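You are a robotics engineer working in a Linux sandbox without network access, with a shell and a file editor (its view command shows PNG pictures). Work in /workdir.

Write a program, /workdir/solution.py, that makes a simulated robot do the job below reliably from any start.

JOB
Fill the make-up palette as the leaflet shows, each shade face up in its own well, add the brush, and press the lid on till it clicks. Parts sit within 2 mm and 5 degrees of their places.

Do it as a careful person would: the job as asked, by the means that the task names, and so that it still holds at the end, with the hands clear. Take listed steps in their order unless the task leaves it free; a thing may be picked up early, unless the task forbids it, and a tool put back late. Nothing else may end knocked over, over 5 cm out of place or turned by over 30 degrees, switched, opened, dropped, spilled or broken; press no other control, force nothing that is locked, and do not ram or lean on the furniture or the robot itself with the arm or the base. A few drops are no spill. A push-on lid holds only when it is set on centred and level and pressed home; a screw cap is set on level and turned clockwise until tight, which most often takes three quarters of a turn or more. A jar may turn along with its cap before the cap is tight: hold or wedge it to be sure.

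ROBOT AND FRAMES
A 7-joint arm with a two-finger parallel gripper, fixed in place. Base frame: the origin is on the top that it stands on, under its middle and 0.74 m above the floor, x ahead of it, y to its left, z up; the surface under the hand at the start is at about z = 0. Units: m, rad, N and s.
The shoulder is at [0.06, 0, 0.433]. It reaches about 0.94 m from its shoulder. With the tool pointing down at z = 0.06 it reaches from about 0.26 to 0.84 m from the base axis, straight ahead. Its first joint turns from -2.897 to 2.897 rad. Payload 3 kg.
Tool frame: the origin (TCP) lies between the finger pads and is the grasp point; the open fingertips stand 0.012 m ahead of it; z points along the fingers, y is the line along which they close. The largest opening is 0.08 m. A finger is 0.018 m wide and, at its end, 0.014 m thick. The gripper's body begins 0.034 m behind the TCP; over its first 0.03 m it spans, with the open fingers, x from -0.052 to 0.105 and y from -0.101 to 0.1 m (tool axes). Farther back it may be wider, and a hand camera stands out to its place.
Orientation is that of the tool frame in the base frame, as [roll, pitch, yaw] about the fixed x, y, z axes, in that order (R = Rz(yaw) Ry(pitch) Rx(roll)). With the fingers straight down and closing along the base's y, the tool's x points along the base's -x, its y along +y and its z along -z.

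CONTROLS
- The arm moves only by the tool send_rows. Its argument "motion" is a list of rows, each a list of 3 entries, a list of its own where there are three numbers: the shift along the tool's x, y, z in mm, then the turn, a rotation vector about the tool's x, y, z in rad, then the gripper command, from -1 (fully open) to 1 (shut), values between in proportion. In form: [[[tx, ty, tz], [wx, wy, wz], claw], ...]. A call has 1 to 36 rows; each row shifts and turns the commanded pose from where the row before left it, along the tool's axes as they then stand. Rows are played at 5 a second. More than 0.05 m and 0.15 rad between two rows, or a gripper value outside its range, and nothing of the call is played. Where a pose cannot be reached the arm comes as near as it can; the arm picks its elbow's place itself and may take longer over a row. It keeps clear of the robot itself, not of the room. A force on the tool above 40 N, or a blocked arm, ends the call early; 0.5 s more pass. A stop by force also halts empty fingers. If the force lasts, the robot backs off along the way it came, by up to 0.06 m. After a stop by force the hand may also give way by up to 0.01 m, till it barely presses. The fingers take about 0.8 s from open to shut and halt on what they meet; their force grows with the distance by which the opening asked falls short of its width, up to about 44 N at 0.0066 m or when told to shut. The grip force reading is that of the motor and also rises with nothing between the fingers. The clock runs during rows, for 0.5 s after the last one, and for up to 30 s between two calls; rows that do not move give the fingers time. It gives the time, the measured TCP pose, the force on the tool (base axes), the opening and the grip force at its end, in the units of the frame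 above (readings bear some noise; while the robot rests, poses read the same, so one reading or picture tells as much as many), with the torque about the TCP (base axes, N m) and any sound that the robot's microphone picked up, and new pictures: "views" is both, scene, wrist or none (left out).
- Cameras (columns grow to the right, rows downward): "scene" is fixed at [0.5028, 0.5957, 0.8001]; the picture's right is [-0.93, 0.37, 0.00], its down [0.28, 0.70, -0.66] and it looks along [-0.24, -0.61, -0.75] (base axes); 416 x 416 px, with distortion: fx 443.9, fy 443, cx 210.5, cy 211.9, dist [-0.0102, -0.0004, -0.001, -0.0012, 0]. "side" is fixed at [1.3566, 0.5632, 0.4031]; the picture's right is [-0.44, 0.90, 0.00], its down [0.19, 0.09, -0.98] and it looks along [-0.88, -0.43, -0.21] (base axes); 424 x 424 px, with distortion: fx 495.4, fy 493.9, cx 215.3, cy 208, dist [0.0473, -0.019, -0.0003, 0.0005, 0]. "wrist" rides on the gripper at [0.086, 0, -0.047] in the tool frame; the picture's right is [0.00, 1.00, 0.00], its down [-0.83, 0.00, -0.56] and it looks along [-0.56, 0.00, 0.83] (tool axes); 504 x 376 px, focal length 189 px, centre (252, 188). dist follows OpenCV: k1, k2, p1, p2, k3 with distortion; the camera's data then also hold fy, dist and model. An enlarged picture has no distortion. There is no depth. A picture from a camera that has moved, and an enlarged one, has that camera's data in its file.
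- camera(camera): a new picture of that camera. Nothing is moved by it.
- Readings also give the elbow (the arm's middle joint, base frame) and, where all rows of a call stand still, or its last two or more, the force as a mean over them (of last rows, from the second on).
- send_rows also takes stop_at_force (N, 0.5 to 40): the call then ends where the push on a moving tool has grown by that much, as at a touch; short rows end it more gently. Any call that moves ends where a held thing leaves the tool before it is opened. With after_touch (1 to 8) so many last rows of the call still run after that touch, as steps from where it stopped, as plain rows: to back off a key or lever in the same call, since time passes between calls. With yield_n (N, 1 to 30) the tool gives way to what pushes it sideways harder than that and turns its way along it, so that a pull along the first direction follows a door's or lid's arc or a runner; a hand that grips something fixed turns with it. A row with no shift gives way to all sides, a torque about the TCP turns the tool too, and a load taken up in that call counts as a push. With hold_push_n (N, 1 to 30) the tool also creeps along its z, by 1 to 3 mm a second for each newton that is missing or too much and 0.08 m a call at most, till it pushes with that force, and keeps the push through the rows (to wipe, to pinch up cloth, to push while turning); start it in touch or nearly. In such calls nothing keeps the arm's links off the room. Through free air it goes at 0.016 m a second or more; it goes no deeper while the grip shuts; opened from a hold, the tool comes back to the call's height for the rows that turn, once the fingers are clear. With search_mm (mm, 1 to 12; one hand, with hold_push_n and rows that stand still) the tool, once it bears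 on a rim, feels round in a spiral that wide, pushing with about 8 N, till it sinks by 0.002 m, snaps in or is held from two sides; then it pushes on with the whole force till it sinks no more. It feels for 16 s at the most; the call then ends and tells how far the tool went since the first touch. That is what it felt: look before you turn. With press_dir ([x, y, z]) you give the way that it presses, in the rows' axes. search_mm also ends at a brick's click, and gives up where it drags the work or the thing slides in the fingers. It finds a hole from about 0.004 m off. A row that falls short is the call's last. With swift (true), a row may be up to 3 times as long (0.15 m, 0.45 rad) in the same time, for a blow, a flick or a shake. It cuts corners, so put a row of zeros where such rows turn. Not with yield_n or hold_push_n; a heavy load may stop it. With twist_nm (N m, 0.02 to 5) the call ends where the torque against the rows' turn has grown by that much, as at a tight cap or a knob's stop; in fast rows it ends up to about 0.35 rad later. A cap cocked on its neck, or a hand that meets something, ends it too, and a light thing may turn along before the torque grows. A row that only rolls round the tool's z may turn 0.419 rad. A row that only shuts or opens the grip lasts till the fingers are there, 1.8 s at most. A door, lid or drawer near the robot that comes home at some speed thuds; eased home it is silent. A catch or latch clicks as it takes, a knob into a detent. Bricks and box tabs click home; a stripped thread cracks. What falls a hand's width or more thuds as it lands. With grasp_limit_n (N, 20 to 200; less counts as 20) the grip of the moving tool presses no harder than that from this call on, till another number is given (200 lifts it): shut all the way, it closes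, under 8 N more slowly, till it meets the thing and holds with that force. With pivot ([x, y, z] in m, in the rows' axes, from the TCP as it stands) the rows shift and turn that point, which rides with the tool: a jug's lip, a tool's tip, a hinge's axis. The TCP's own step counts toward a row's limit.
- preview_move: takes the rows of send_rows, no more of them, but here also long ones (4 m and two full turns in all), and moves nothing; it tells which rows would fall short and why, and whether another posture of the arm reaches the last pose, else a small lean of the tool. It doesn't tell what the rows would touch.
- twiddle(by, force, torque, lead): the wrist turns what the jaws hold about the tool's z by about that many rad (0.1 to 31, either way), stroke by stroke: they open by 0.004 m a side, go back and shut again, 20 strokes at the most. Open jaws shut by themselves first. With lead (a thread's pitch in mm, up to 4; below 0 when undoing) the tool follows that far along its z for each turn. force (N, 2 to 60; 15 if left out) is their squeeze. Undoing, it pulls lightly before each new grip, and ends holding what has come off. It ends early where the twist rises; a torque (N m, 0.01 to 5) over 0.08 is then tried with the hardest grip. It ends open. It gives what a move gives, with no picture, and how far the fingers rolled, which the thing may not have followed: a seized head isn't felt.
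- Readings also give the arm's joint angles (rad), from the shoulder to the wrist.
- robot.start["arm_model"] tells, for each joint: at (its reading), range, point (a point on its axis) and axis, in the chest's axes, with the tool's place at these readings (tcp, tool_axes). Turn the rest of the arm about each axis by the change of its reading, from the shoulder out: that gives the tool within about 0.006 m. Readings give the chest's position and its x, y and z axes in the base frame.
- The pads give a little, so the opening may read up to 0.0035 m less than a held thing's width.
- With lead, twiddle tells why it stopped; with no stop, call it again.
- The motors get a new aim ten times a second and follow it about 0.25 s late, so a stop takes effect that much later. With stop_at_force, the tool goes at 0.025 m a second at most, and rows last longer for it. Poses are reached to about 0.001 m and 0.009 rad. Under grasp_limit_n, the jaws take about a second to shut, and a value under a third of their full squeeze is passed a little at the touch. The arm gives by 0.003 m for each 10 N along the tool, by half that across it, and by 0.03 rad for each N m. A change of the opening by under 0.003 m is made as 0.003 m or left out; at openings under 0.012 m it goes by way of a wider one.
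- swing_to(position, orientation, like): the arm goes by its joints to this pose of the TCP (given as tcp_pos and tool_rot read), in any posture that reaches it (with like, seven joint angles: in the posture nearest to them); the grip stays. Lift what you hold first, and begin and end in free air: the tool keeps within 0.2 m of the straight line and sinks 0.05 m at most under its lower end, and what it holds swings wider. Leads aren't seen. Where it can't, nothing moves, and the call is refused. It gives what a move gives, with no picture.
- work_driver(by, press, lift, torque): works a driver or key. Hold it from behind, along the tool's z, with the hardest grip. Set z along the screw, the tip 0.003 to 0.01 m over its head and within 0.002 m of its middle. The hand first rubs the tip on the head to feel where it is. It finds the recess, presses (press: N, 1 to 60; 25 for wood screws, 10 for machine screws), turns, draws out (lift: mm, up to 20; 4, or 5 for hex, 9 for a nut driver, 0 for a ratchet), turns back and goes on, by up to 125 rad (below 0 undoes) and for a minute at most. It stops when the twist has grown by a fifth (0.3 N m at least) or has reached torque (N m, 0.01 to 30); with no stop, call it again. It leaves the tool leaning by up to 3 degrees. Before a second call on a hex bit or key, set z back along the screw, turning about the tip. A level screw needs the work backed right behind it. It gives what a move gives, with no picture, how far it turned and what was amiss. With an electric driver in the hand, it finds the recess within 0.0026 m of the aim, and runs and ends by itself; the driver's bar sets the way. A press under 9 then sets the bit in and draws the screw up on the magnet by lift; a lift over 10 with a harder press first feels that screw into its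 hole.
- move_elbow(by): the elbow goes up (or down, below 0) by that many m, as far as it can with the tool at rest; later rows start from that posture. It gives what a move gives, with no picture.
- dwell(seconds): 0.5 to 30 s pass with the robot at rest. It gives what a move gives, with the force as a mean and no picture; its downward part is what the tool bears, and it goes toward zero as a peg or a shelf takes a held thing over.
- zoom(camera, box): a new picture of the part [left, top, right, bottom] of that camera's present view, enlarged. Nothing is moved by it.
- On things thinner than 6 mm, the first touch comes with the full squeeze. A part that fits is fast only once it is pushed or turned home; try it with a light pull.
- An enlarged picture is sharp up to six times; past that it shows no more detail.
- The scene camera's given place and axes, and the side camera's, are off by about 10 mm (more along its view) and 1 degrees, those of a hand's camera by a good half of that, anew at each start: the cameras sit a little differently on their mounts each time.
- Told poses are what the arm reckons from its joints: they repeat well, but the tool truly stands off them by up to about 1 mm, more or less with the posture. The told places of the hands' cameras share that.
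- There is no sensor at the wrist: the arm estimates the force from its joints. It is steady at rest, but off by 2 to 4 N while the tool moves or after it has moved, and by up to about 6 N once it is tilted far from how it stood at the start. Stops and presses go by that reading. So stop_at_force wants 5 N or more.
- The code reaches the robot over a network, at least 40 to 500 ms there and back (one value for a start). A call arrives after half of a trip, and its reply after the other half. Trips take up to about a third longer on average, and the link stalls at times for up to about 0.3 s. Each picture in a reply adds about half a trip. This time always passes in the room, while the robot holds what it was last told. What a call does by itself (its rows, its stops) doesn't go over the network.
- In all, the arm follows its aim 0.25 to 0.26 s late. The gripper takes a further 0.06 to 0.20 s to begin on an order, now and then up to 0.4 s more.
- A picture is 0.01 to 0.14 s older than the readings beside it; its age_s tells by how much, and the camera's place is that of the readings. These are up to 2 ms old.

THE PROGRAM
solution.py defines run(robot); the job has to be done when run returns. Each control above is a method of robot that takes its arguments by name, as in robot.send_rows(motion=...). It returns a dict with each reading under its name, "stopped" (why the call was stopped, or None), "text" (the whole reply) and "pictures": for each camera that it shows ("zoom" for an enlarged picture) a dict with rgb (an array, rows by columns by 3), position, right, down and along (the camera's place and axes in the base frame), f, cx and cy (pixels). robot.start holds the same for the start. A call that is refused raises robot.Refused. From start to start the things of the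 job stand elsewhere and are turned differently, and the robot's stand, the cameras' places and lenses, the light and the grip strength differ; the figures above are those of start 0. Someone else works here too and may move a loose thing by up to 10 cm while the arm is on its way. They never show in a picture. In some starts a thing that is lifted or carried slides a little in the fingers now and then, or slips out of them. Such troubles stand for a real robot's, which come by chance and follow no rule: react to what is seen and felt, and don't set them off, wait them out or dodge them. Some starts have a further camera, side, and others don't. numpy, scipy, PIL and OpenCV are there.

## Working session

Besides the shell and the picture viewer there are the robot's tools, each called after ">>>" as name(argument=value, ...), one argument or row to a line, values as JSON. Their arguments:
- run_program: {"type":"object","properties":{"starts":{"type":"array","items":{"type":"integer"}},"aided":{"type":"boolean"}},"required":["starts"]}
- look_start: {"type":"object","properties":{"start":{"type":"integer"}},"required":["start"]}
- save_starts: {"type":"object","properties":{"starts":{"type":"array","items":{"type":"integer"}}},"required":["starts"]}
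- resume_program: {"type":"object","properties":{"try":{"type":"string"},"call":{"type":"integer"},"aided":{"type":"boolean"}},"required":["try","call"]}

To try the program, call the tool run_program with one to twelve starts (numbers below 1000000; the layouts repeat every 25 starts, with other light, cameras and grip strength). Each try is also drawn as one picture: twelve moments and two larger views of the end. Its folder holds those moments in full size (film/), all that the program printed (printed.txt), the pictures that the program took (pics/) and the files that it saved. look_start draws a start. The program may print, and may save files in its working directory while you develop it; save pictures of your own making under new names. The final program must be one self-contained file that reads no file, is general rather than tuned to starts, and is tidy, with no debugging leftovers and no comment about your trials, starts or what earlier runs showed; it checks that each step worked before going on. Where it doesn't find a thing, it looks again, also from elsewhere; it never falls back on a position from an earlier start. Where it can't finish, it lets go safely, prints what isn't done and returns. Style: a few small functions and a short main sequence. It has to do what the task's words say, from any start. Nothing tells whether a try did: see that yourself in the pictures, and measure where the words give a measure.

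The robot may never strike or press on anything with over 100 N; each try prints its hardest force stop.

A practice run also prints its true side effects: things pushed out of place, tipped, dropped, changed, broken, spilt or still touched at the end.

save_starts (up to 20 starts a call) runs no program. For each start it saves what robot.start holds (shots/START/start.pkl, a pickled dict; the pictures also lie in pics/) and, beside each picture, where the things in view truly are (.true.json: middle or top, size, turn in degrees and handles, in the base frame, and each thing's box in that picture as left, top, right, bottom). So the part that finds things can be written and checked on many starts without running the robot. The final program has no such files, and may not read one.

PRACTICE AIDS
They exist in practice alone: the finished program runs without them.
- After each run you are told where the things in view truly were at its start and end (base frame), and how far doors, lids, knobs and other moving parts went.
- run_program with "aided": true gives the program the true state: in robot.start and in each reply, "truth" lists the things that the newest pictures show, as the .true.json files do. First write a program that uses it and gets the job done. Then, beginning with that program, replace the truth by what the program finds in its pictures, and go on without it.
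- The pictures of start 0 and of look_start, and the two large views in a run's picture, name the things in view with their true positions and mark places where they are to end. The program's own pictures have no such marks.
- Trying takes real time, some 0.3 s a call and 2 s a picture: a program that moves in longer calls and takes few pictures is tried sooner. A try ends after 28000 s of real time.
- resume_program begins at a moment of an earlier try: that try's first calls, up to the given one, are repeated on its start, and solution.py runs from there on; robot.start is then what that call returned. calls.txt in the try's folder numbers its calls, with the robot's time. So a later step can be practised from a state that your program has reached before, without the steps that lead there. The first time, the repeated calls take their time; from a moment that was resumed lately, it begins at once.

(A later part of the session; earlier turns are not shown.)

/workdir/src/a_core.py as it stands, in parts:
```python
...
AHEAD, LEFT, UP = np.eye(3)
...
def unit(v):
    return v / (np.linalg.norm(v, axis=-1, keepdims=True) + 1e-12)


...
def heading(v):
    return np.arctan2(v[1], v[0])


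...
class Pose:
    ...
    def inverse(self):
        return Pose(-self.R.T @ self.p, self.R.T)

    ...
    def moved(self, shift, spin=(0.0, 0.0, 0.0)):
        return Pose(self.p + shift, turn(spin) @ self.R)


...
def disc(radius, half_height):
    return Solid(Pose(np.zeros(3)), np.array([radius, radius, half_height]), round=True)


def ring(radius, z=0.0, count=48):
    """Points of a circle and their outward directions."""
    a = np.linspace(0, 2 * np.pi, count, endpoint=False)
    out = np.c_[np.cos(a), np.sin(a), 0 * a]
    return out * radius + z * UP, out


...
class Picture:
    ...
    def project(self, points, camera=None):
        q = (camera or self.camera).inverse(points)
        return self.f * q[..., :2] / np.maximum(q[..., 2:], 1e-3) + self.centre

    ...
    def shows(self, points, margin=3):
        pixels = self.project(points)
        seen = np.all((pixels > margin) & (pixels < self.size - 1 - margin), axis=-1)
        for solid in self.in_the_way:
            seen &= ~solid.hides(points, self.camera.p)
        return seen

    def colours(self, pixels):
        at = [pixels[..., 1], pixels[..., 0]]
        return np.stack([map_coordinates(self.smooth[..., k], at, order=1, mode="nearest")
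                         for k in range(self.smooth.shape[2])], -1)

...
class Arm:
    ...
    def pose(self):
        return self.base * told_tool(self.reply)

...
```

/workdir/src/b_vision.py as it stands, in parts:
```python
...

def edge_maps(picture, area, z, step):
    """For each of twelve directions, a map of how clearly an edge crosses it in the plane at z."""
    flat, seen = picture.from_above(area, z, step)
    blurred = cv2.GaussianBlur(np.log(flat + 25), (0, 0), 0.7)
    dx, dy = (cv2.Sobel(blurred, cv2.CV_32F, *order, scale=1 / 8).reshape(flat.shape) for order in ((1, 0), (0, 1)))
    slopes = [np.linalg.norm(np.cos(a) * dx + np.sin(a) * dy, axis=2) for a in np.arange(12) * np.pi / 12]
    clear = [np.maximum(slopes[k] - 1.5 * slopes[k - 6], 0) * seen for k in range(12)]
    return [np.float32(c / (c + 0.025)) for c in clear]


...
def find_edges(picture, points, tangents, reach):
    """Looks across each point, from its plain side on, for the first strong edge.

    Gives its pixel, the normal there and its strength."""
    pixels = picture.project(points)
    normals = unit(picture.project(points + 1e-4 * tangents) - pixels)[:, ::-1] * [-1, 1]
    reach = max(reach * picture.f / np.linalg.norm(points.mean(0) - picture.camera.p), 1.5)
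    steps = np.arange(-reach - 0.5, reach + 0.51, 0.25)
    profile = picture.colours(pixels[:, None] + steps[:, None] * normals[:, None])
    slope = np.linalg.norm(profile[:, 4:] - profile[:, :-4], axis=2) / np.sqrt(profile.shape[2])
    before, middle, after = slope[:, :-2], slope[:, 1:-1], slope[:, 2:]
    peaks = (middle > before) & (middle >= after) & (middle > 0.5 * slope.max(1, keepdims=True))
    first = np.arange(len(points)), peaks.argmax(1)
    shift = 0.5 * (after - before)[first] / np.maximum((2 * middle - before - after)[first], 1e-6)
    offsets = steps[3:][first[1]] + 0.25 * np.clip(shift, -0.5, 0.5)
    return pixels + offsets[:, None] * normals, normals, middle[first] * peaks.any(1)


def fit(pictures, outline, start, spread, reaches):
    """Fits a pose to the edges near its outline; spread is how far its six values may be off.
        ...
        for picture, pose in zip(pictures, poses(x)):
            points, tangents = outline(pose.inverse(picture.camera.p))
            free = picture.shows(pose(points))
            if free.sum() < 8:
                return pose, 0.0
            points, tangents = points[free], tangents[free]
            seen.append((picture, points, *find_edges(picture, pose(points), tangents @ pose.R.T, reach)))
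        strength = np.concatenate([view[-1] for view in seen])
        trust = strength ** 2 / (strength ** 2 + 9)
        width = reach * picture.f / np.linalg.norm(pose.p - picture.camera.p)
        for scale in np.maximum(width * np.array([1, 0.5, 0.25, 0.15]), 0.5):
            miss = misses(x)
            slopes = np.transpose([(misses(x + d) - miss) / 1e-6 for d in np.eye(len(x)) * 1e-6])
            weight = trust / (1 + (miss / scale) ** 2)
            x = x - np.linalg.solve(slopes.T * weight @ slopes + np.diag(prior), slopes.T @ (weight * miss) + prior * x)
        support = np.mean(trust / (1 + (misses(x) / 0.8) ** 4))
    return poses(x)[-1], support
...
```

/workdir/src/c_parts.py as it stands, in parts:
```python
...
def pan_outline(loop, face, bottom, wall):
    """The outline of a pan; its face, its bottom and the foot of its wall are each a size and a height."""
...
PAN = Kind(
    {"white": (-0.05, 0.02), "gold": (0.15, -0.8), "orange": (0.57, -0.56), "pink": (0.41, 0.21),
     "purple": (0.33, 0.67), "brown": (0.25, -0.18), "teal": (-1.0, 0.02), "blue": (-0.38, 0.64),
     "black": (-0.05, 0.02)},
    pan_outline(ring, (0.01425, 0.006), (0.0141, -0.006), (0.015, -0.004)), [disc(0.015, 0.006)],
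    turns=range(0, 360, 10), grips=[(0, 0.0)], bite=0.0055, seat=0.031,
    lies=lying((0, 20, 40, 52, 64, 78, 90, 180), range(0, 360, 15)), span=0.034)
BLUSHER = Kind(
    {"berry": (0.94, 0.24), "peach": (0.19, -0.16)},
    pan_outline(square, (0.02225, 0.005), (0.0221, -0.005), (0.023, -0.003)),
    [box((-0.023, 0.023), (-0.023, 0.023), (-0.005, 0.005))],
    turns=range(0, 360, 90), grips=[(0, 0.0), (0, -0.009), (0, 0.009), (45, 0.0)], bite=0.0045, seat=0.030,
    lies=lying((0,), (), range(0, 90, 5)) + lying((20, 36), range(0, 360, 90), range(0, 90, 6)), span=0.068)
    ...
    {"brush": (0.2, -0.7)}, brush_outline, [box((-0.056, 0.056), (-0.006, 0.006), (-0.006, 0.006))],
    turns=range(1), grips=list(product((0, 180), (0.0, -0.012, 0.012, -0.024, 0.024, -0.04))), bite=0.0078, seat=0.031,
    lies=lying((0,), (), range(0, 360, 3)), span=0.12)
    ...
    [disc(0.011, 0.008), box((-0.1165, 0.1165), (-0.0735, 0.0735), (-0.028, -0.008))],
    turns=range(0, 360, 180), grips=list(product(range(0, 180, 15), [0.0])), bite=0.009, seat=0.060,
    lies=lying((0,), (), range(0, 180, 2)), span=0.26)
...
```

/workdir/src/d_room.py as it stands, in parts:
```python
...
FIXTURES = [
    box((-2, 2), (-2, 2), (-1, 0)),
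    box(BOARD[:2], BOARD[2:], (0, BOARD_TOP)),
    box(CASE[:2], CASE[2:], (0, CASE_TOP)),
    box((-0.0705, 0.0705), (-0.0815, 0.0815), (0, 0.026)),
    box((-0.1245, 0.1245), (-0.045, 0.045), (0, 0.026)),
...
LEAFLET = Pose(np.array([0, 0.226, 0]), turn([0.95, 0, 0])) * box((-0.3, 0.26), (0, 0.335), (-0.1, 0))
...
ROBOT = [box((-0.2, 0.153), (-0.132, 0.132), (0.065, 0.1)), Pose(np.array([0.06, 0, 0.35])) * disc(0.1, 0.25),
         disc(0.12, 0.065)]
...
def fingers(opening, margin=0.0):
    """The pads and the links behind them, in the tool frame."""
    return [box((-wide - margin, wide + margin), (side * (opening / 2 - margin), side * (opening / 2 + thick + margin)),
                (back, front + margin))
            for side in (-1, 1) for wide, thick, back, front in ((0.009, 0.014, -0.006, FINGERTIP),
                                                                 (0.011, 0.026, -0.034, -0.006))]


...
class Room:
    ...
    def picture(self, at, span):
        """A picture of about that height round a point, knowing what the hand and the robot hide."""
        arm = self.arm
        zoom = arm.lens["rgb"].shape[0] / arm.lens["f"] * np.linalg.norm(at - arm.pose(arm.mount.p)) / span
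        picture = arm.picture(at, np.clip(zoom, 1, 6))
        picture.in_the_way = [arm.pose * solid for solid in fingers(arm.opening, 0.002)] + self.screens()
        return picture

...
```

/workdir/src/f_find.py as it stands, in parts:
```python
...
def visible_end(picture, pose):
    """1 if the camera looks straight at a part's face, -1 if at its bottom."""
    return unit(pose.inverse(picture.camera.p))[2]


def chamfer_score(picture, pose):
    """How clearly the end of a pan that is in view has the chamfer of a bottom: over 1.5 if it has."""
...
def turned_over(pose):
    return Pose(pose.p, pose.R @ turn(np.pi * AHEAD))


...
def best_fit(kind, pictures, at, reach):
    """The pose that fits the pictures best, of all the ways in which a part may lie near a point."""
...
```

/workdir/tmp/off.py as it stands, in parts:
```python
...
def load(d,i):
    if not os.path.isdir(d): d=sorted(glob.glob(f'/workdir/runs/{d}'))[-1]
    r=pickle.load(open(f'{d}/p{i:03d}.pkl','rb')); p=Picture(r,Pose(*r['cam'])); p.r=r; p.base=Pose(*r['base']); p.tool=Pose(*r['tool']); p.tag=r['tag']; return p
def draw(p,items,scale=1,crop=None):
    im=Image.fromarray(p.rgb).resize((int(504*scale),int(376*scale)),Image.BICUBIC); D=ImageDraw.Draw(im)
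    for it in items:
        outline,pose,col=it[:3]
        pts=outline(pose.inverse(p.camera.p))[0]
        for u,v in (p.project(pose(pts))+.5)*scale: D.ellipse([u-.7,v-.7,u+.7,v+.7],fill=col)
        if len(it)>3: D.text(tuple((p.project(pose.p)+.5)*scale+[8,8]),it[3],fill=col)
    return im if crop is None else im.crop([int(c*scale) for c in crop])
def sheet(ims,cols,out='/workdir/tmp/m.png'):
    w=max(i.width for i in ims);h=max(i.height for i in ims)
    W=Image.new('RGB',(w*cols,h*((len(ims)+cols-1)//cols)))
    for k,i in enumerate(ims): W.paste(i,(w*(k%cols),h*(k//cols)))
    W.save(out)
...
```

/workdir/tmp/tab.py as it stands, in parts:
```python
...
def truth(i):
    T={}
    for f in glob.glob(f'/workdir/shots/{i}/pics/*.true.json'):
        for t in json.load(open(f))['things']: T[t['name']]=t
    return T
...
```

View /workdir/tmp/m.png

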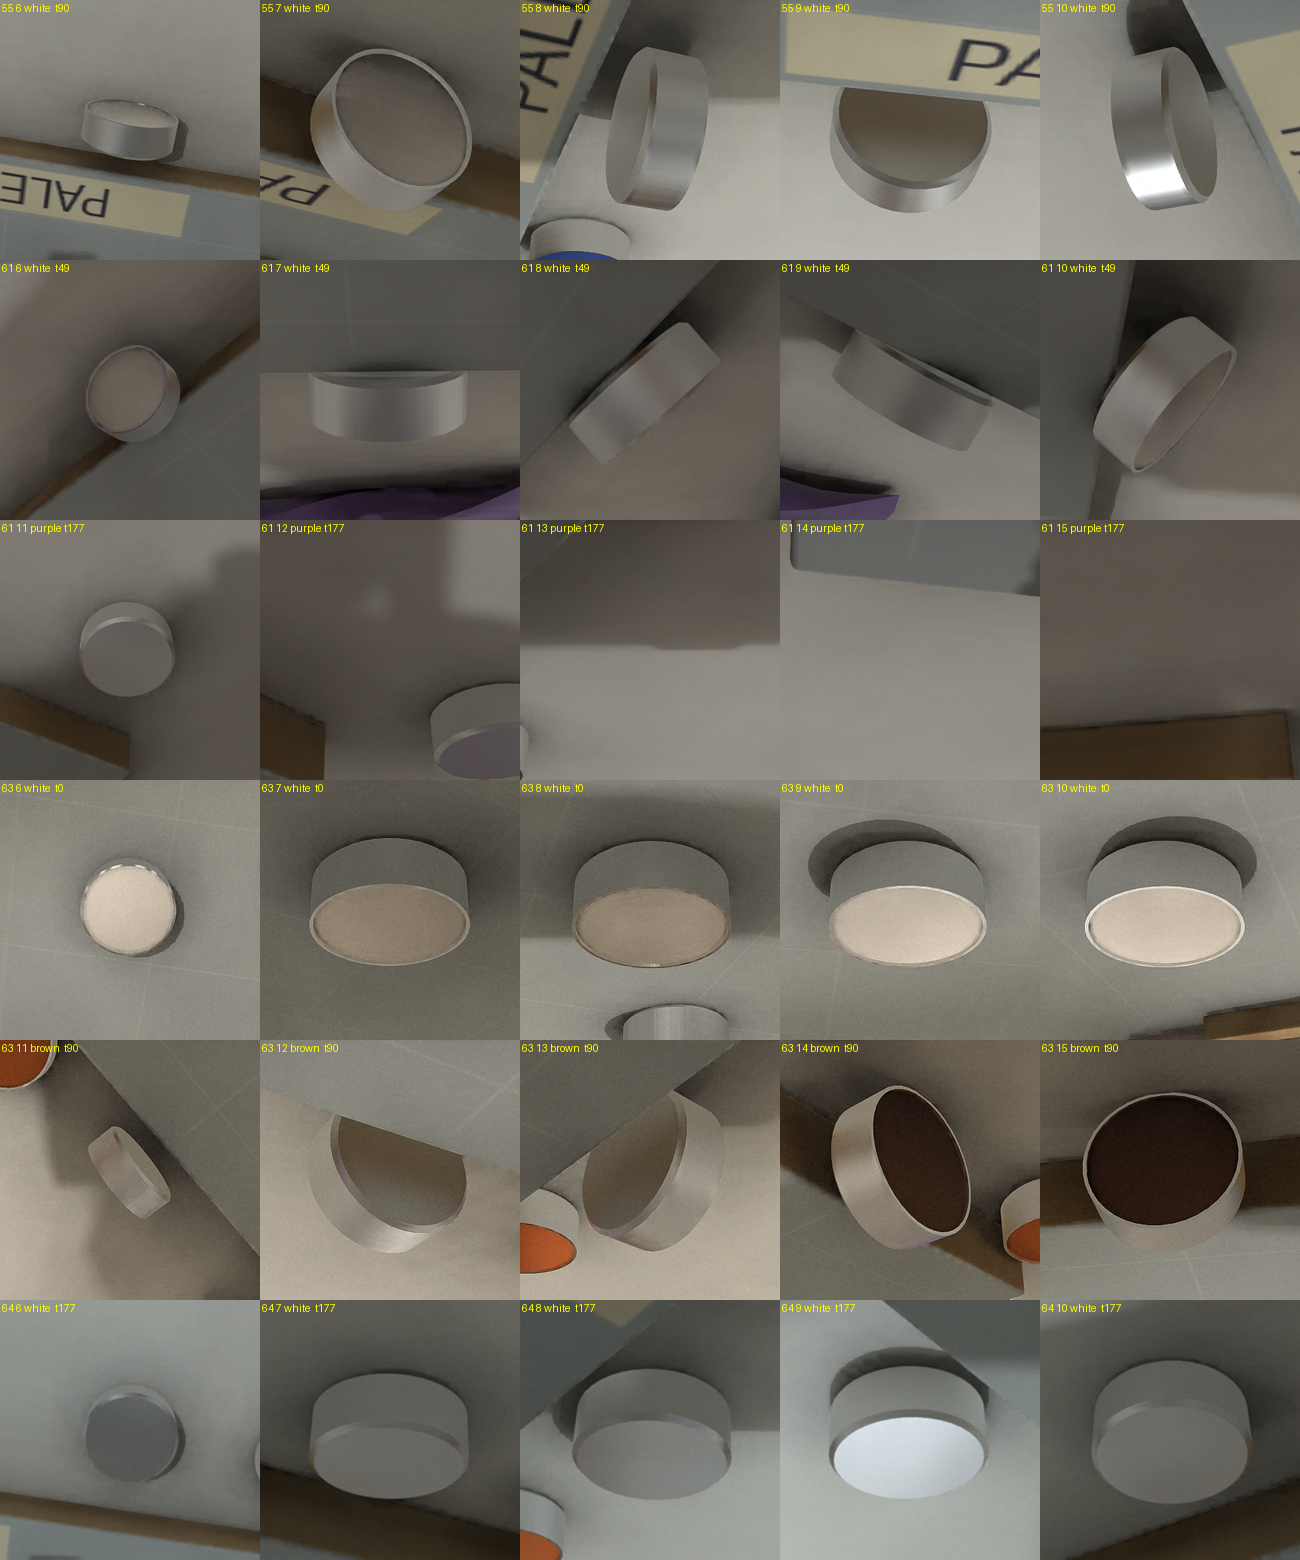

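View /workdir/tmp/m2.png

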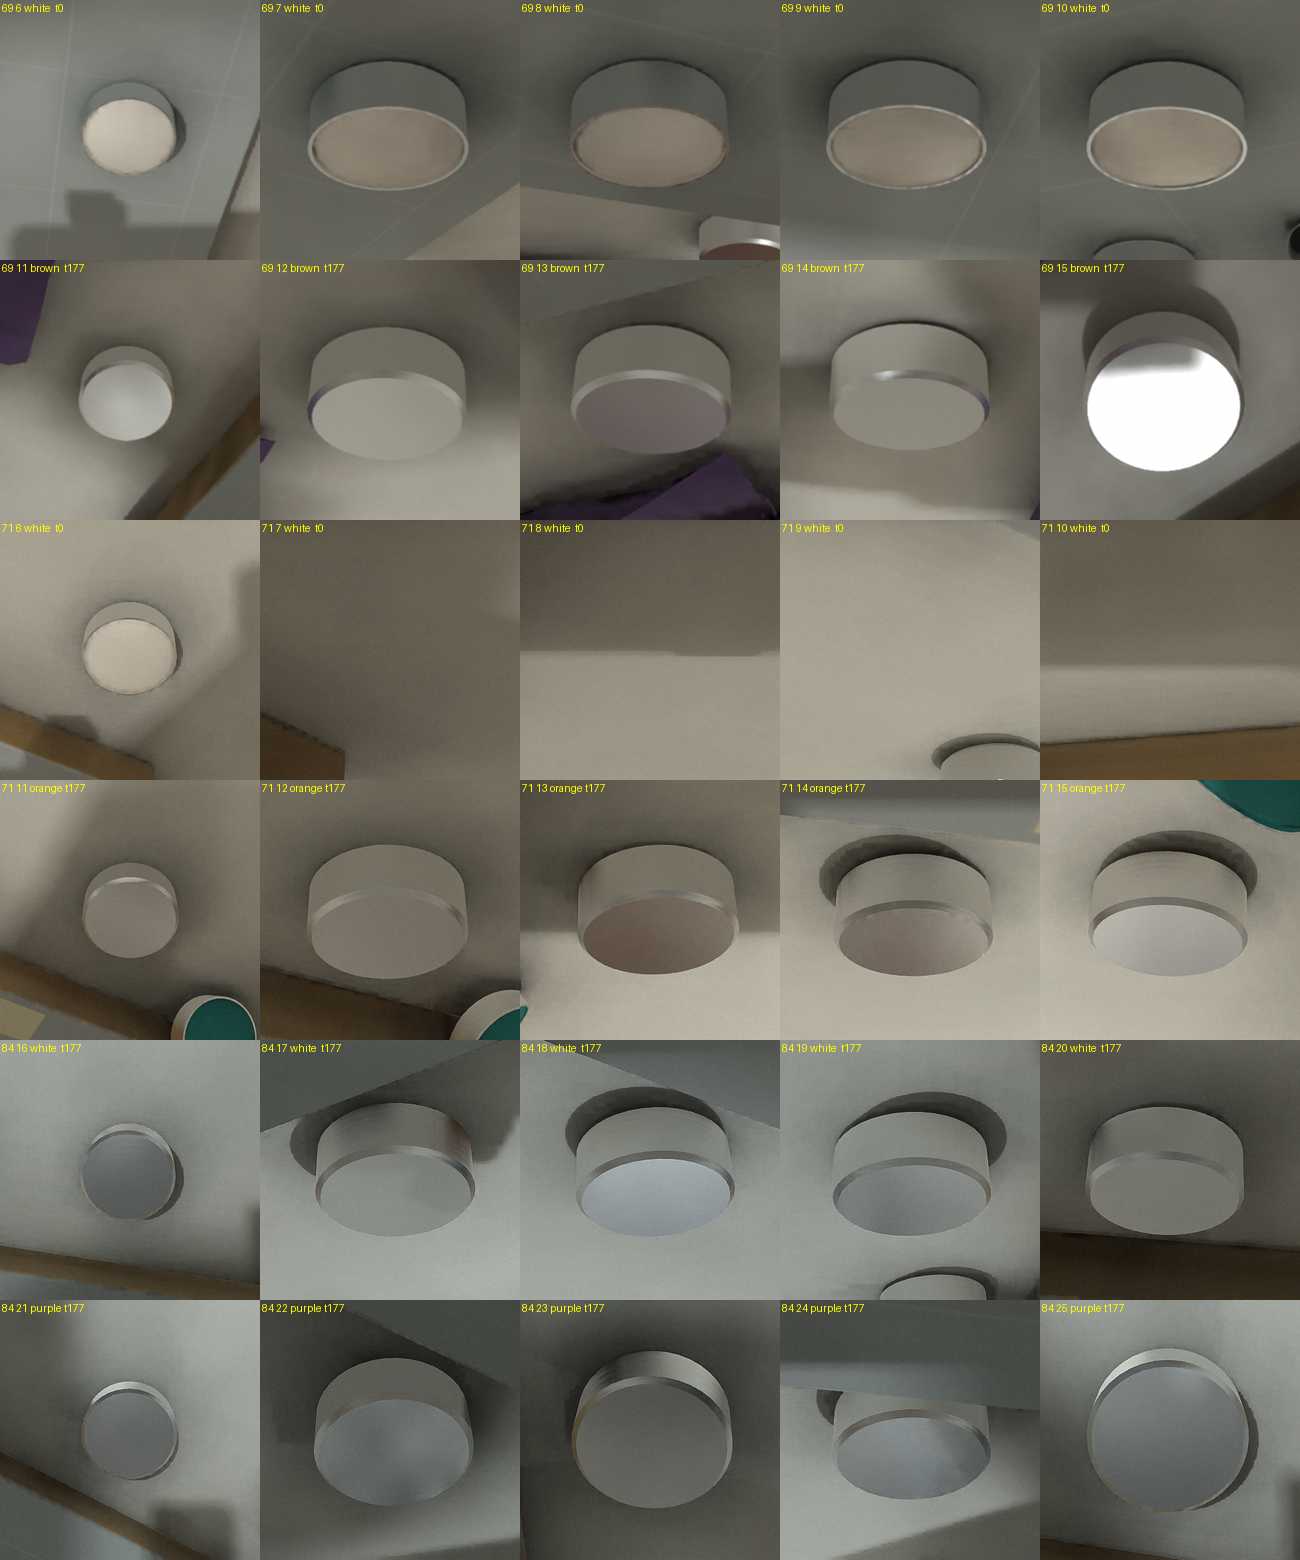

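```bash
cd /workdir; python3 - <<'E'
s=open('src/b_vision.py').read()
s=s.replace('''    pixels = picture.project(points)
    normals = unit(picture.project(points + 1e-4 * tangents) - pixels)[:, ::-1] * [-1, 1]
''','''    pixels = picture.project(points)
    along = picture.project(points + 0.0004 * tangents) - pixels
    normals = unit(along)[:, ::-1] * [-1, 1]
''')
s=s.replace('''    profile = picture.colours(pixels[:, None] + steps[:, None] * normals[:, None])
''','''    profile = np.mean([picture.colours((pixels + k * along)[:, None] + steps[:, None] * normals[:, None])
                       for k in range(-2, 3)], axis=0)
''')
s=s.replace("trust = strength ** 2 / (strength ** 2 + 9)","trust = strength ** 2 / (strength ** 2 + TRUST)")
s=s.replace("def edge_maps(","TRUST = 2\ndef edge_maps(")
open('src/b_vision.py','w').write(s)
E
cat > tmp/w2.py <<'E'
exec(open('/workdir/tmp/off.py').read())
def scr(p):
    p.in_the_way=[p.tool*s for s in fingers(p.r['opening'],0.002)]+[Pose(-0.003*UP)*FIXTURES[1],LEAFLET,*[p.base*s for s in ROBOT]]; return p
def groups():
  for d in sorted(glob.glob('/workdir/runs/012_*')):
    if not os.path.exists(d+'/truth.pkl'): continue
    T=pickle.load(open(d+'/truth.pkl','rb')); n=len(glob.glob(d+'/p[0-9]*.pkl'))
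    P=[load(d,i) for i in range(1,n+1)]
    for name in dict.fromkeys(p.tag for p in P if 'pan' in p.tag):
        if (d[-2:],name[:5]) in (('61','purpl'),('71','white')): continue
        G=[scr(p) for p in P if p.tag==name]
        yield d[-2:],name,T[name],G,G[0].base(np.array(T[name]['centre']))
if __name__=='__main__':
  for st,name,t,G,at in groups():
    p1,s1=best_fit(PAN,G[:1],at,0.025)
    print(st,name[:6],t['tilt'],'first',((p1.p-at)*1e3).round(1),round(np.degrees(p1.tilt)),round(s1,2))
    for g in G[1:]:
        p2,s2=best_fit(PAN,[G[0],g],p1.p,0.008)
        hyp=[fit([g],PAN.outline,q,[0.002]*3+[0.1]*3,np.array([2,1.5,1,0.7,0.5])*1e-3) for q in (p2,turned_over(p2))]
        hyp.sort(key=lambda h:-visible_end(g,h[0]))
        print('     ',((p2.p-at)*1e3).round(1),round(np.degrees(p2.tilt)),round(s2,2),'end',round(visible_end(g,p2),2),'face/bottom',round(hyp[0][1],2),round(hyp[1][1],2),'chamfer',round(chamfer_score(g,p2),2))
E
time python3 tmp/w2.py
```

```text
55 white  90 first [-4.5 19.2 15.6] 66 0.59
      [-9.  26.2 -5.9] 54 0.24 end -0.33 face/bottom 0.23 0.23 chamfer 0.39
      [-7.9 20.5  2.3] 72 0.19 end 0.66 face/bottom 0.2 0.15 chamfer 1.35
      [-3.8 16.9 22. ] 61 0.44 end 0.99 face/bottom 0.16 0.1 chamfer 0.42
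      [-3.8 14.8 24.8] 61 0.43 end 0.39 face/bottom 0.12 0.12 chamfer 1.34
61 white  49 first [ 0.2 -0.   3.6] 14 0.43
      [2.3 0.1 0.1] 50 0.39 end -0.31 face/bottom 0.66 0.53 chamfer 15.41
      [ 1.8 -0.3  1.1] 49 0.52 end 0.04 face/bottom 0.61 0.46 chamfer 0.09
      [1.6 0.4 2.3] 42 0.29 end 0.05 face/bottom 0.24 0.23 chamfer 0.13
      [ 2.1 -0.2  1.1] 50 0.46 end 0.25 face/bottom 0.41 0.28 chamfer 0.22
63 white  0 first [ 1.1 -0.4 -0.3] 2 0.77
      [ 0.6 -0.3 -0.9] 2 0.55 end 0.57 face/bottom 0.49 0.44 chamfer 0.07
      [ 0.7 -0.3 -1. ] 0 0.63 end 0.55 face/bottom 0.58 0.42 chamfer 0.18
      [ 0.6 -0.4 -1.4] 1 0.46 end 0.53 face/bottom 0.56 0.41 chamfer 0.03
      [ 0.6 -0.7 -1.6] 1 0.56 end 0.54 face/bottom 0.4 0.4 chamfer 0.02
63 brown  90 first [0.5 0.6 4.5] 90 0.65
      [ 0.9 -0.2  0.8] 89 0.46 end 0.73 face/bottom 0.41 0.42 chamfer 0.54
      [ 1.4 -0.   0.3] 90 0.5 end 0.55 face/bottom 0.41 0.3 chamfer 0.27
      [1.9 1.  0.7] 88 0.32 end 0.56 face/bottom 0.59 0.45 chamfer 0.03
      [1.4 1.1 0.5] 88 0.39 end 0.86 face/bottom 0.8 0.44 chamfer 0.03
64 white  177 first [-0.6 -0.6  2.6] 5 0.64
      [-0.6 -0.2  0.9] 3 0.43 end 0.51 face/bottom 0.38 0.41 chamfer 0.42
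      [-0.6  0.   0.8] 3 0.45 end 0.55 face/bottom 0.46 0.38 chamfer 0.55
      [-1.2  0.   0.6] 2 0.46 end 0.56 face/bottom 0.46 0.45 chamfer 0.17
      [-1.  -0.5  1. ] 4 0.46 end 0.65 face/bottom 0.47 0.39 chamfer 1.04
69 white  0 first [ 0.7  0.4 -2.1] 1 0.68
      [ 0.3 -0.4 -1.1] 2 0.54 end 0.58 face/bottom 0.35 0.41 chamfer 0.05
      [ 0.6 -0.4 -1.5] 1 0.57 end 0.55 face/bottom 0.62 0.4 chamfer 0.1
      [ 0.5 -0.6 -1.4] 0 0.5 end 0.56 face/bottom 0.54 0.28 chamfer 0.06
      [ 0.7 -0.6 -1.4] 0 0.58 end 0.55 face/bottom 0.49 0.35 chamfer 0.03
69 brown  177 first [-0.7  0.9  2.9] 1 0.73
      [ 0.4 -0.7  0.1] 2 0.56 end 0.57 face/bottom 0.49 0.34 chamfer 0.36
      [-0.1 -0.4  0.8] 2 0.53 end 0.55 face/bottom 0.46 0.38 chamfer 1.66
      [ 0.4 -0.8  0.1] 2 0.6 end 0.53 face/bottom 0.44 0.42 chamfer 0.59
      [ 0.1 -1.2  0.2] 2 0.61 end 0.83 face/bottom 0.55 0.45 chamfer 1.85
71 orange 177 first [ 2.5 -3.9  5.7] 1 0.75
      [ 1.1 -1.3  1.1] 2 0.56 end 0.56 face/bottom 0.41 0.41 chamfer 0.49
      [ 0.5 -0.4  0.6] 3 0.52 end 0.53 face/bottom 0.43 0.43 chamfer 0.18
      [ 0.4 -0.7  1.1] 176 0.49 end -0.46 face/bottom 0.41 0.41 chamfer 0.25
      [ 0.8 -0.2  0.7] 3 0.51 end 0.5 face/bottom 0.42 0.41 chamfer 0.08
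84 white  177 first [ 0.9 -1.4  6.3] 4 0.7
      [1.1 0.2 0.4] 2 0.49 end 0.57 face/bottom 0.54 0.38 chamfer 0.6
      [1.2 0.9 0.4] 3 0.45 end 0.54 face/bottom 0.48 0.4 chamfer 0.17
      [0.8 0.7 0.7] 176 0.52 end -0.47 face/bottom 0.44 0.41 chamfer 0.12
      [0.9 0.5 0.9] 178 0.54 end -0.53 face/bottom 0.49 0.41 chamfer 0.21
84 purple 177 first [ 0.4 -0.5  0. ] 5 0.53
      [1.2 0.4 0.1] 2 0.46 end 0.72 face/bottom 0.52 0.34 chamfer 0.22
      [ 0.6 -0.  -0.2] 3 0.54 end 0.86 face/bottom 0.47 0.36 chamfer 1.14
      [ 1.3 -0.3  0.7] 178 0.58 end -0.56 face/bottom 0.6 0.59 chamfer 0.13
      [ 0.2 -0.5  1. ] 3 0.5 end 0.97 face/bottom 0.53 0.51 chamfer 0.09
real	0m24.911s
user	0m25.002s
sys	0m0.079s
```

```bash
cd /workdir; cat > tmp/w3.py <<'E'
__name__='x'
exec(open('/workdir/tmp/w2.py').read())
ims=[]
for st,name,t,G,at in groups():
    if (st,name[:3]) not in (('69','bro'),('63','whi'),('84','whi')): continue
    p0=Pose(at,np.eye(3)); 
    if t['tilt']>90: p0=turned_over(p0)
    for g in (G[1],G[3]):
        p,s=fit([g],PAN.outline,p0,[0.002]*3+[0.1]*3,np.array([3,2,1.5,1,0.7,0.5])*1e-3)
        print(st,name,((p.p-at)*1e3).round(1),np.degrees(p.tilt).round(1),s)
        ims.append(draw(g,[(PAN.outline,p,'red')],2.6,(120,80,384,300)))
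sheet(ims,2)
E
python3 tmp/w3.py
```

```text
63 white eyeshadow pan [-0.2  1.  -1.8] 2.5 0.3678820157525356
63 white eyeshadow pan [ 1.  -3.7 -3.4] 0.4 0.5678610519917253
69 brown eyeshadow pan [-1.1 -3.2 -1. ] 178.8 0.3691552359764147
69 brown eyeshadow pan [-0.2  2.4 -1. ] 176.0 0.406622073320639
84 white eyeshadow pan [-0.9 -3.2 -1.5] 178.3 0.36364670602526045
84 white eyeshadow pan [ 5.   0.8 -1.6] 175.9 0.4002032871359617
```

View /workdir/tmp/m.png

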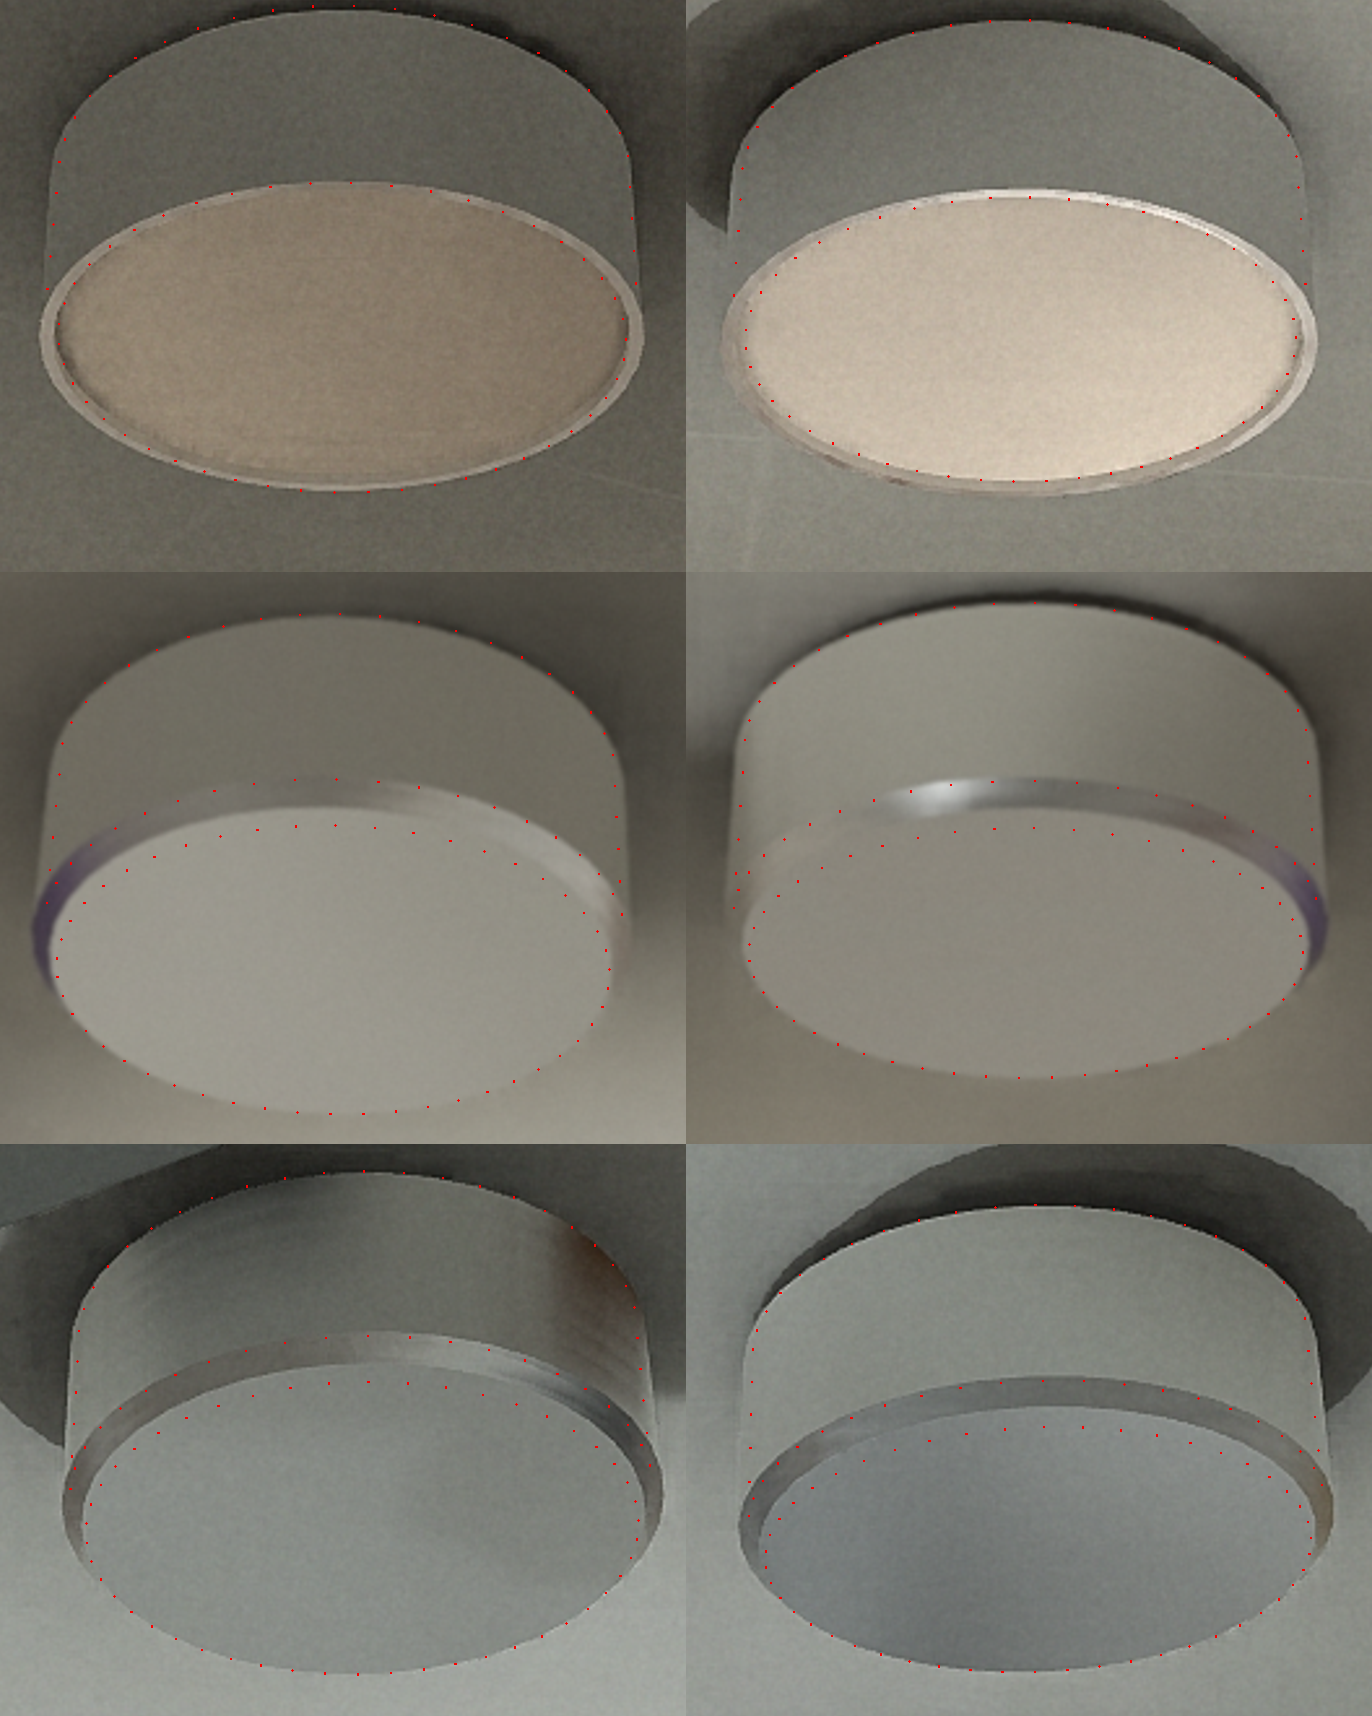

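```bash
cd /workdir; cat > tmp/w4.py <<'E'
__name__='x'
exec(open('/workdir/tmp/w2.py').read())
from scipy.optimize import minimize
def curves(eye,down,r,c,H):
    # frame: origin at centre of the visible end, z toward camera
    P,out=ring(0.015,0,96); f=np.sum((eye-P)*out,1)>0
    L=[(out*r,np.cross(UP,out))]
    if down: L+=[(P[f]-c*UP,np.cross(UP,out[f]))]
    else: L+=[(P,np.cross(UP,out))]
    L+=[(P[f]-H*UP,np.cross(UP,out[f]))]
    a=heading(eye); b=np.arccos(0.015/np.hypot(*eye[:2]))
    for s in (-1,1):
        o=np.array([np.cos(a+s*b),np.sin(a+s*b),0]); z=np.linspace(-0.002,-0.009,10)
        L+=[(0.015*o+z[:,None]*UP,np.tile(UP,(10,1)))]
    return [np.vstack(x) for x in zip(*L)]
def score(g,pose,pts,tan,w):
    px=g.project(pose(pts)); n=unit(g.project(pose(pts+1e-4*tan))-px)[:,::-1]*[-1,1]
    s=np.linalg.norm(g.colours(px+w*n)-g.colours(px-w*n),axis=1)
    return np.mean(np.sqrt(s+1)*g.shows(pose(pts)))
ims=[]
for st,name,t,G,at in groups():
    if t['tilt'] not in (0,177): continue
    down=t['tilt']>90
    for g in G[1:]:
        p0=Pose(at,np.eye(3))
        p,s=fit([g],PAN.outline,p0,[0.002]*3+[0.05]*3,np.array([3,2,1.5,1,0.7,0.5])*1e-3)
        if abs(visible_end(g,p))>0.75: continue
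        p=Pose(p(0.006*UP),p.R); eye=p.inverse(g.camera.p); ray=unit(g.camera.p-p.p)
        best=None
        for r0,c0,H0,d0 in ((14.1,1,11 if down else 10,0),(14.1,1,11 if down else 10,2),(14.1,1,11 if down else 10,4)):
            x=np.r_[ray*d0,0,0,r0,c0,H0]
            for w in (2.5,1.2):
                f=lambda x:-score(g,p.moved(x[:3]*1e-3,[x[3]/30,x[4]/30,0]),*curves(eye,down,*x[5:]*1e-3),w)
                o=minimize(f,x,method='Nelder-Mead',options=dict(initial_simplex=x+np.vstack([np.zeros(8),np.eye(8)*0.3]),maxfev=900,adaptive=True)); x=o.x
            if best is None or o.fun<best.fun: best=o
        x=best.x; q=p.moved(x[:3]*1e-3,[x[3]/30,x[4]/30,0])
        print(st,name[:6],down,'end z',round(q.p[2]*1e3,1),((q.p-at)*1e3).round(1),'tilt',np.degrees(q.tilt).round(1),'r,c,H',x[5:].round(2),round(best.fun,2))
E
time python3 tmp/w4.py; grep -h -A12 '"name": "white' shots/0/pics/*.true.json | tr -d '\n ' | cut -c1-300; python3 -c "
import json,glob
for s in (0,9):
  for t in json.load(open(glob.glob(f'/workdir/shots/{s}/pics/*scene.true.json')[0]))['things']:
    if t['name'][:5] in('white','berry','small','clear','empty','purpl'): print(t)"
```

```text
63 white  False end z 28.8 [ 0.5 -0.1  4.8] tilt 0.1 r,c,H [15.01  1.94  9.66] -7.85
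63 white  False end z 28.6 [-0.3 -0.6  4.6] tilt 0.9 r,c,H [14.98  0.23 10.13] -6.66
63 white  False end z 28.2 [ 0.5 -1.3  4.2] tilt 0.7 r,c,H [14.08  3.73  9.54] -6.65
63 white  False end z 28.8 [ 0.9 -0.9  4.8] tilt 0.1 r,c,H [15.    0.99  9.64] -10.0
64 white  True end z 12.0 [-0.7  0.3  7. ] tilt 2.6 r,c,H [13.97  0.98 10.55] -5.76
64 white  True end z 11.8 [-0.8  0.2  6.8] tilt 2.8 r,c,H [14.    1.03 10.6 ] -5.6
64 white  True end z 11.5 [-1.1  0.1  6.5] tilt 2.8 r,c,H [13.97  0.91 15.35] -6.77
64 white  True end z 12.0 [-0.9 -0.1  7. ] tilt 2.6 r,c,H [13.95  0.99 10.51] -5.31
69 white  False end z 28.8 [ 0.3 -0.4  4.8] tilt 0.3 r,c,H [15.01  2.12  9.66] -6.91
69 white  False end z 26.6 [-2.2 -1.1  2.6] tilt 0.9 r,c,H [14.96  2.75 10.22] -4.97
69 white  False end z 28.6 [ 0.5 -0.5  4.6] tilt 0.1 r,c,H [15.01  2.98 10.52] -6.53
69 white  False end z 28.8 [ 0.4 -0.5  4.8] tilt 0.2 r,c,H [14.24  1.75  9.64] -7.66
69 brown  True end z 11.3 [ 0.3 -0.5  6.3] tilt 2.4 r,c,H [14.03  1.04 10.57] -5.62
69 brown  True end z 11.7 [ 0.3 -0.6  6.7] tilt 2.6 r,c,H [13.97  1.05 10.64] -5.81
69 brown  True end z 11.5 [ 0.3 -0.7  6.5] tilt 2.6 r,c,H [14.    0.99 10.6 ] -5.91
71 orange True end z 11.3 [ 0.5 -0.1  6.3] tilt 2.7 r,c,H [13.97  0.99 10.52] -6.02
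71 orange True end z 11.7 [ 0.5 -0.6  6.7] tilt 2.7 r,c,H [13.96  0.99 10.55] -6.84
71 orange True end z 11.9 [ 0.4 -0.8  6.9] tilt 2.7 r,c,H [13.99  1.02 10.58] -7.07
71 orange True end z 11.8 [ 0.8 -0.5  6.8] tilt 2.6 r,c,H [13.98  0.98 11.57] -5.9
84 white  True end z 10.9 [ 0.9 -0.4  5.9] tilt 2.9 r,c,H [14.02  1.03 10.56] -6.47
84 white  True end z 10.7 [2.1 0.1 5.7] tilt 3.0 r,c,H [14.    1.01 10.6 ] -7.11
84 white  True end z 10.8 [2.1 0.9 5.8] tilt 2.8 r,c,H [14.03  1.05 10.63] -7.36
84 white  True end z 11.5 [0.9 1.4 6.5] tilt 2.3 r,c,H [13.96  0.99 10.52] -6.87
84 purple True end z 10.8 [1.6 0.4 5.8] tilt 2.9 r,c,H [14.    1.   10.57] -5.89
84 purple True end z 11.0 [ 1.5 -0.7  6. ] tilt 2.9 r,c,H [13.99  1.02 10.49] -5.38
{"time_s":0.0,"things":[{"name":"whiteeyeshadowpan","centre":[0.447,0.25,0.024],"size":[0.03,0.03,0.012],"yaw":131.0,"tilt":0,"foot_top_z":[0.018,0.03],"box":[152,337,169,355]},{"name":"goldeyeshadowpan","centre":[0.485,-0.027,0.024],"size":[0.03,0.03,0.012],"yaw":139.0,"tilt":0,"foot_top_z":[0.018,
{'name': 'white eyeshadow pan', 'centre': [0.447, 0.25, 0.024], 'size': [0.03, 0.03, 0.012], 'yaw': 131.0, 'tilt': 0, 'foot_top_z': [0.018, 0.03], 'box': [152, 337, 169, 355]}
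{'name': 'purple eyeshadow pan', 'centre': [0.398, 0.224, 0.014], 'size': [0.03, 0.03, 0.012], 'yaw': -144.0, 'tilt': 43, 'foot_top_z': [-0.003, 0.03], 'box': [173, 318, 189, 334]}
{'name': 'berry blusher pan', 'centre': [0.05, -0.22, 0.023], 'size': [0.046, 0.046, 0.01], 'yaw': -137.0, 'tilt': 0, 'foot_top_z': [0.018, 0.029], 'box': [234, 127, 256, 140]}
{'name': 'small eyeshadow brush', 'centre': [0.447, -0.168, 0.024], 'size': [0.111, 0.012, 0.012], 'yaw': -128.0, 'tilt': 11, 'foot_top_z': [0.017, 0.031], 'box': [92, 174, 115, 209]}
{'name': 'clear palette lid', 'centre': [0.214, -0.346, 0.036], 'size': [0.233, 0.147, 0.036], 'yaw': -135.0, 'tilt': 0, 'foot_top_z': [0.018, 0.054], 'box': [126, 91, 212, 158]}
{'name': 'empty palette case', 'centre': [0.294, -0.082, 0.025], 'size': [0.234, 0.148, 0.014], 'yaw': -135.0, 'tilt': 0, 'foot_top_z': [0.018, 0.032], 'box': [125, 157, 224, 245]}
{'name': 'white eyeshadow pan', 'centre': [0.288, 0.146, 0.005], 'size': [0.03, 0.03, 0.012], 'yaw': 74.0, 'tilt': 177, 'foot_top_z': [-0.001, 0.012], 'box': [235, 281, 249, 294]}
{'name': 'purple eyeshadow pan', 'centre': [0.243, 0.091, 0.005], 'size': [0.03, 0.03, 0.012], 'yaw': 126.0, 'tilt': 177, 'foot_top_z': [-0.001, 0.012], 'box': [239, 257, 252, 270]}
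{'name': 'berry blusher pan', 'centre': [0.05, -0.22, 0.023], 'size': [0.046, 0.046, 0.01], 'yaw': -137.0, 'tilt': 0, 'foot_top_z': [0.018, 0.029], 'box': [229, 162, 246, 170]}
{'name': 'small eyeshadow brush', 'centre': [0.512, -0.106, 0.024], 'size': [0.111, 0.012, 0.012], 'yaw': 9.0, 'tilt': 0, 'foot_top_z': [0.018, 0.03], 'box': [79, 237, 124, 262]}
{'name': 'clear palette lid', 'centre': [0.172, -0.368, 0.036], 'size': [0.233, 0.147, 0.036], 'yaw': 32.0, 'tilt': 0, 'foot_top_z': [0.018, 0.054], 'box': [138, 132, 217, 184]}
{'name': 'empty palette case', 'centre': [0.294, -0.082, 0.025], 'size': [0.234, 0.148, 0.014], 'yaw': -135.0, 'tilt': 0, 'foot_top_z': [0.018, 0.032], 'box': [144, 190, 228, 263]}
real	1m19.154s
user	1m19.217s
sys	0m0.086s
```

```bash
cd /workdir; python3 - <<'E'
s=open('src/c_parts.py').read()
s=s.replace('''pan_outline(ring, (0.01425, 0.006), (0.0141, -0.006), (0.015, -0.004)), [disc(0.015, 0.006)],
    turns=range(0, 360, 10), grips=[(0, 0.0)], bite=0.0055, seat=0.031,''','''pan_outline(ring, (0.0142, 0.0053), (0.014, -0.0053), (0.015, -0.0043)), [disc(0.015, 0.0053)],
    turns=range(0, 360, 10), grips=[(0, 0.0)], bite=0.0048, seat=0.0323,''')
s=s.replace("bite=0.0045, seat=0.030","bite=0.0045, seat=0.032").replace("bite=0.0078, seat=0.031","bite=0.0078, seat=0.033").replace("bite=0.009, seat=0.060","bite=0.009, seat=0.054")
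open('src/c_parts.py','w').write(s)
E
cat > tmp/w5.py <<'E'
exec(open('/workdir/tmp/off.py').read())
ims=[]
for run,i,at in (('013_start8',83,None),('013_start8',84,None),('013_start8',88,None),('013_start8',91,None),('013_start8',92,None),('013_start8',85,None)):
    g=load(run,i); at=g.r['at']
    if i==85: at=g.tool([0,0,0.012])
    p,s=best_fit(BLUSHER,[g],at,0.015) if i!=85 else fit([g],BLUSHER.outline,Pose(at),[0.003]*3+[0.05]*3,np.array([3,2,1,0.7,0.5])*1e-3)
    print(i,p.p.round(4),np.degrees(p.tilt).round(1),s)
    c=g.project(p.p)
    ims.append(draw(g,[(BLUSHER.outline,p,'yellow')],2.0,(c[0]-180,c[1]-130,c[0]+180,c[1]+130)))
sheet(ims,2)
E
python3 tmp/w5.py
```

```text
83 [3.448e-01 3.000e-04 2.370e-02] 0.2 0.7172356933786989
84 [0.3456 0.0008 0.0235] 0.5 0.6665679984393261
88 [ 0.1903 -0.0747  0.0246] 2.3 0.8269227477770141
91 [-0.2819 -0.017   0.0238] 1.0 0.7416623840195686
92 [-0.2818 -0.0168  0.0233] 0.9 0.5672233115674826
85 [0.056  0.0333 0.0643] 0.6 0.6425177623444255
```

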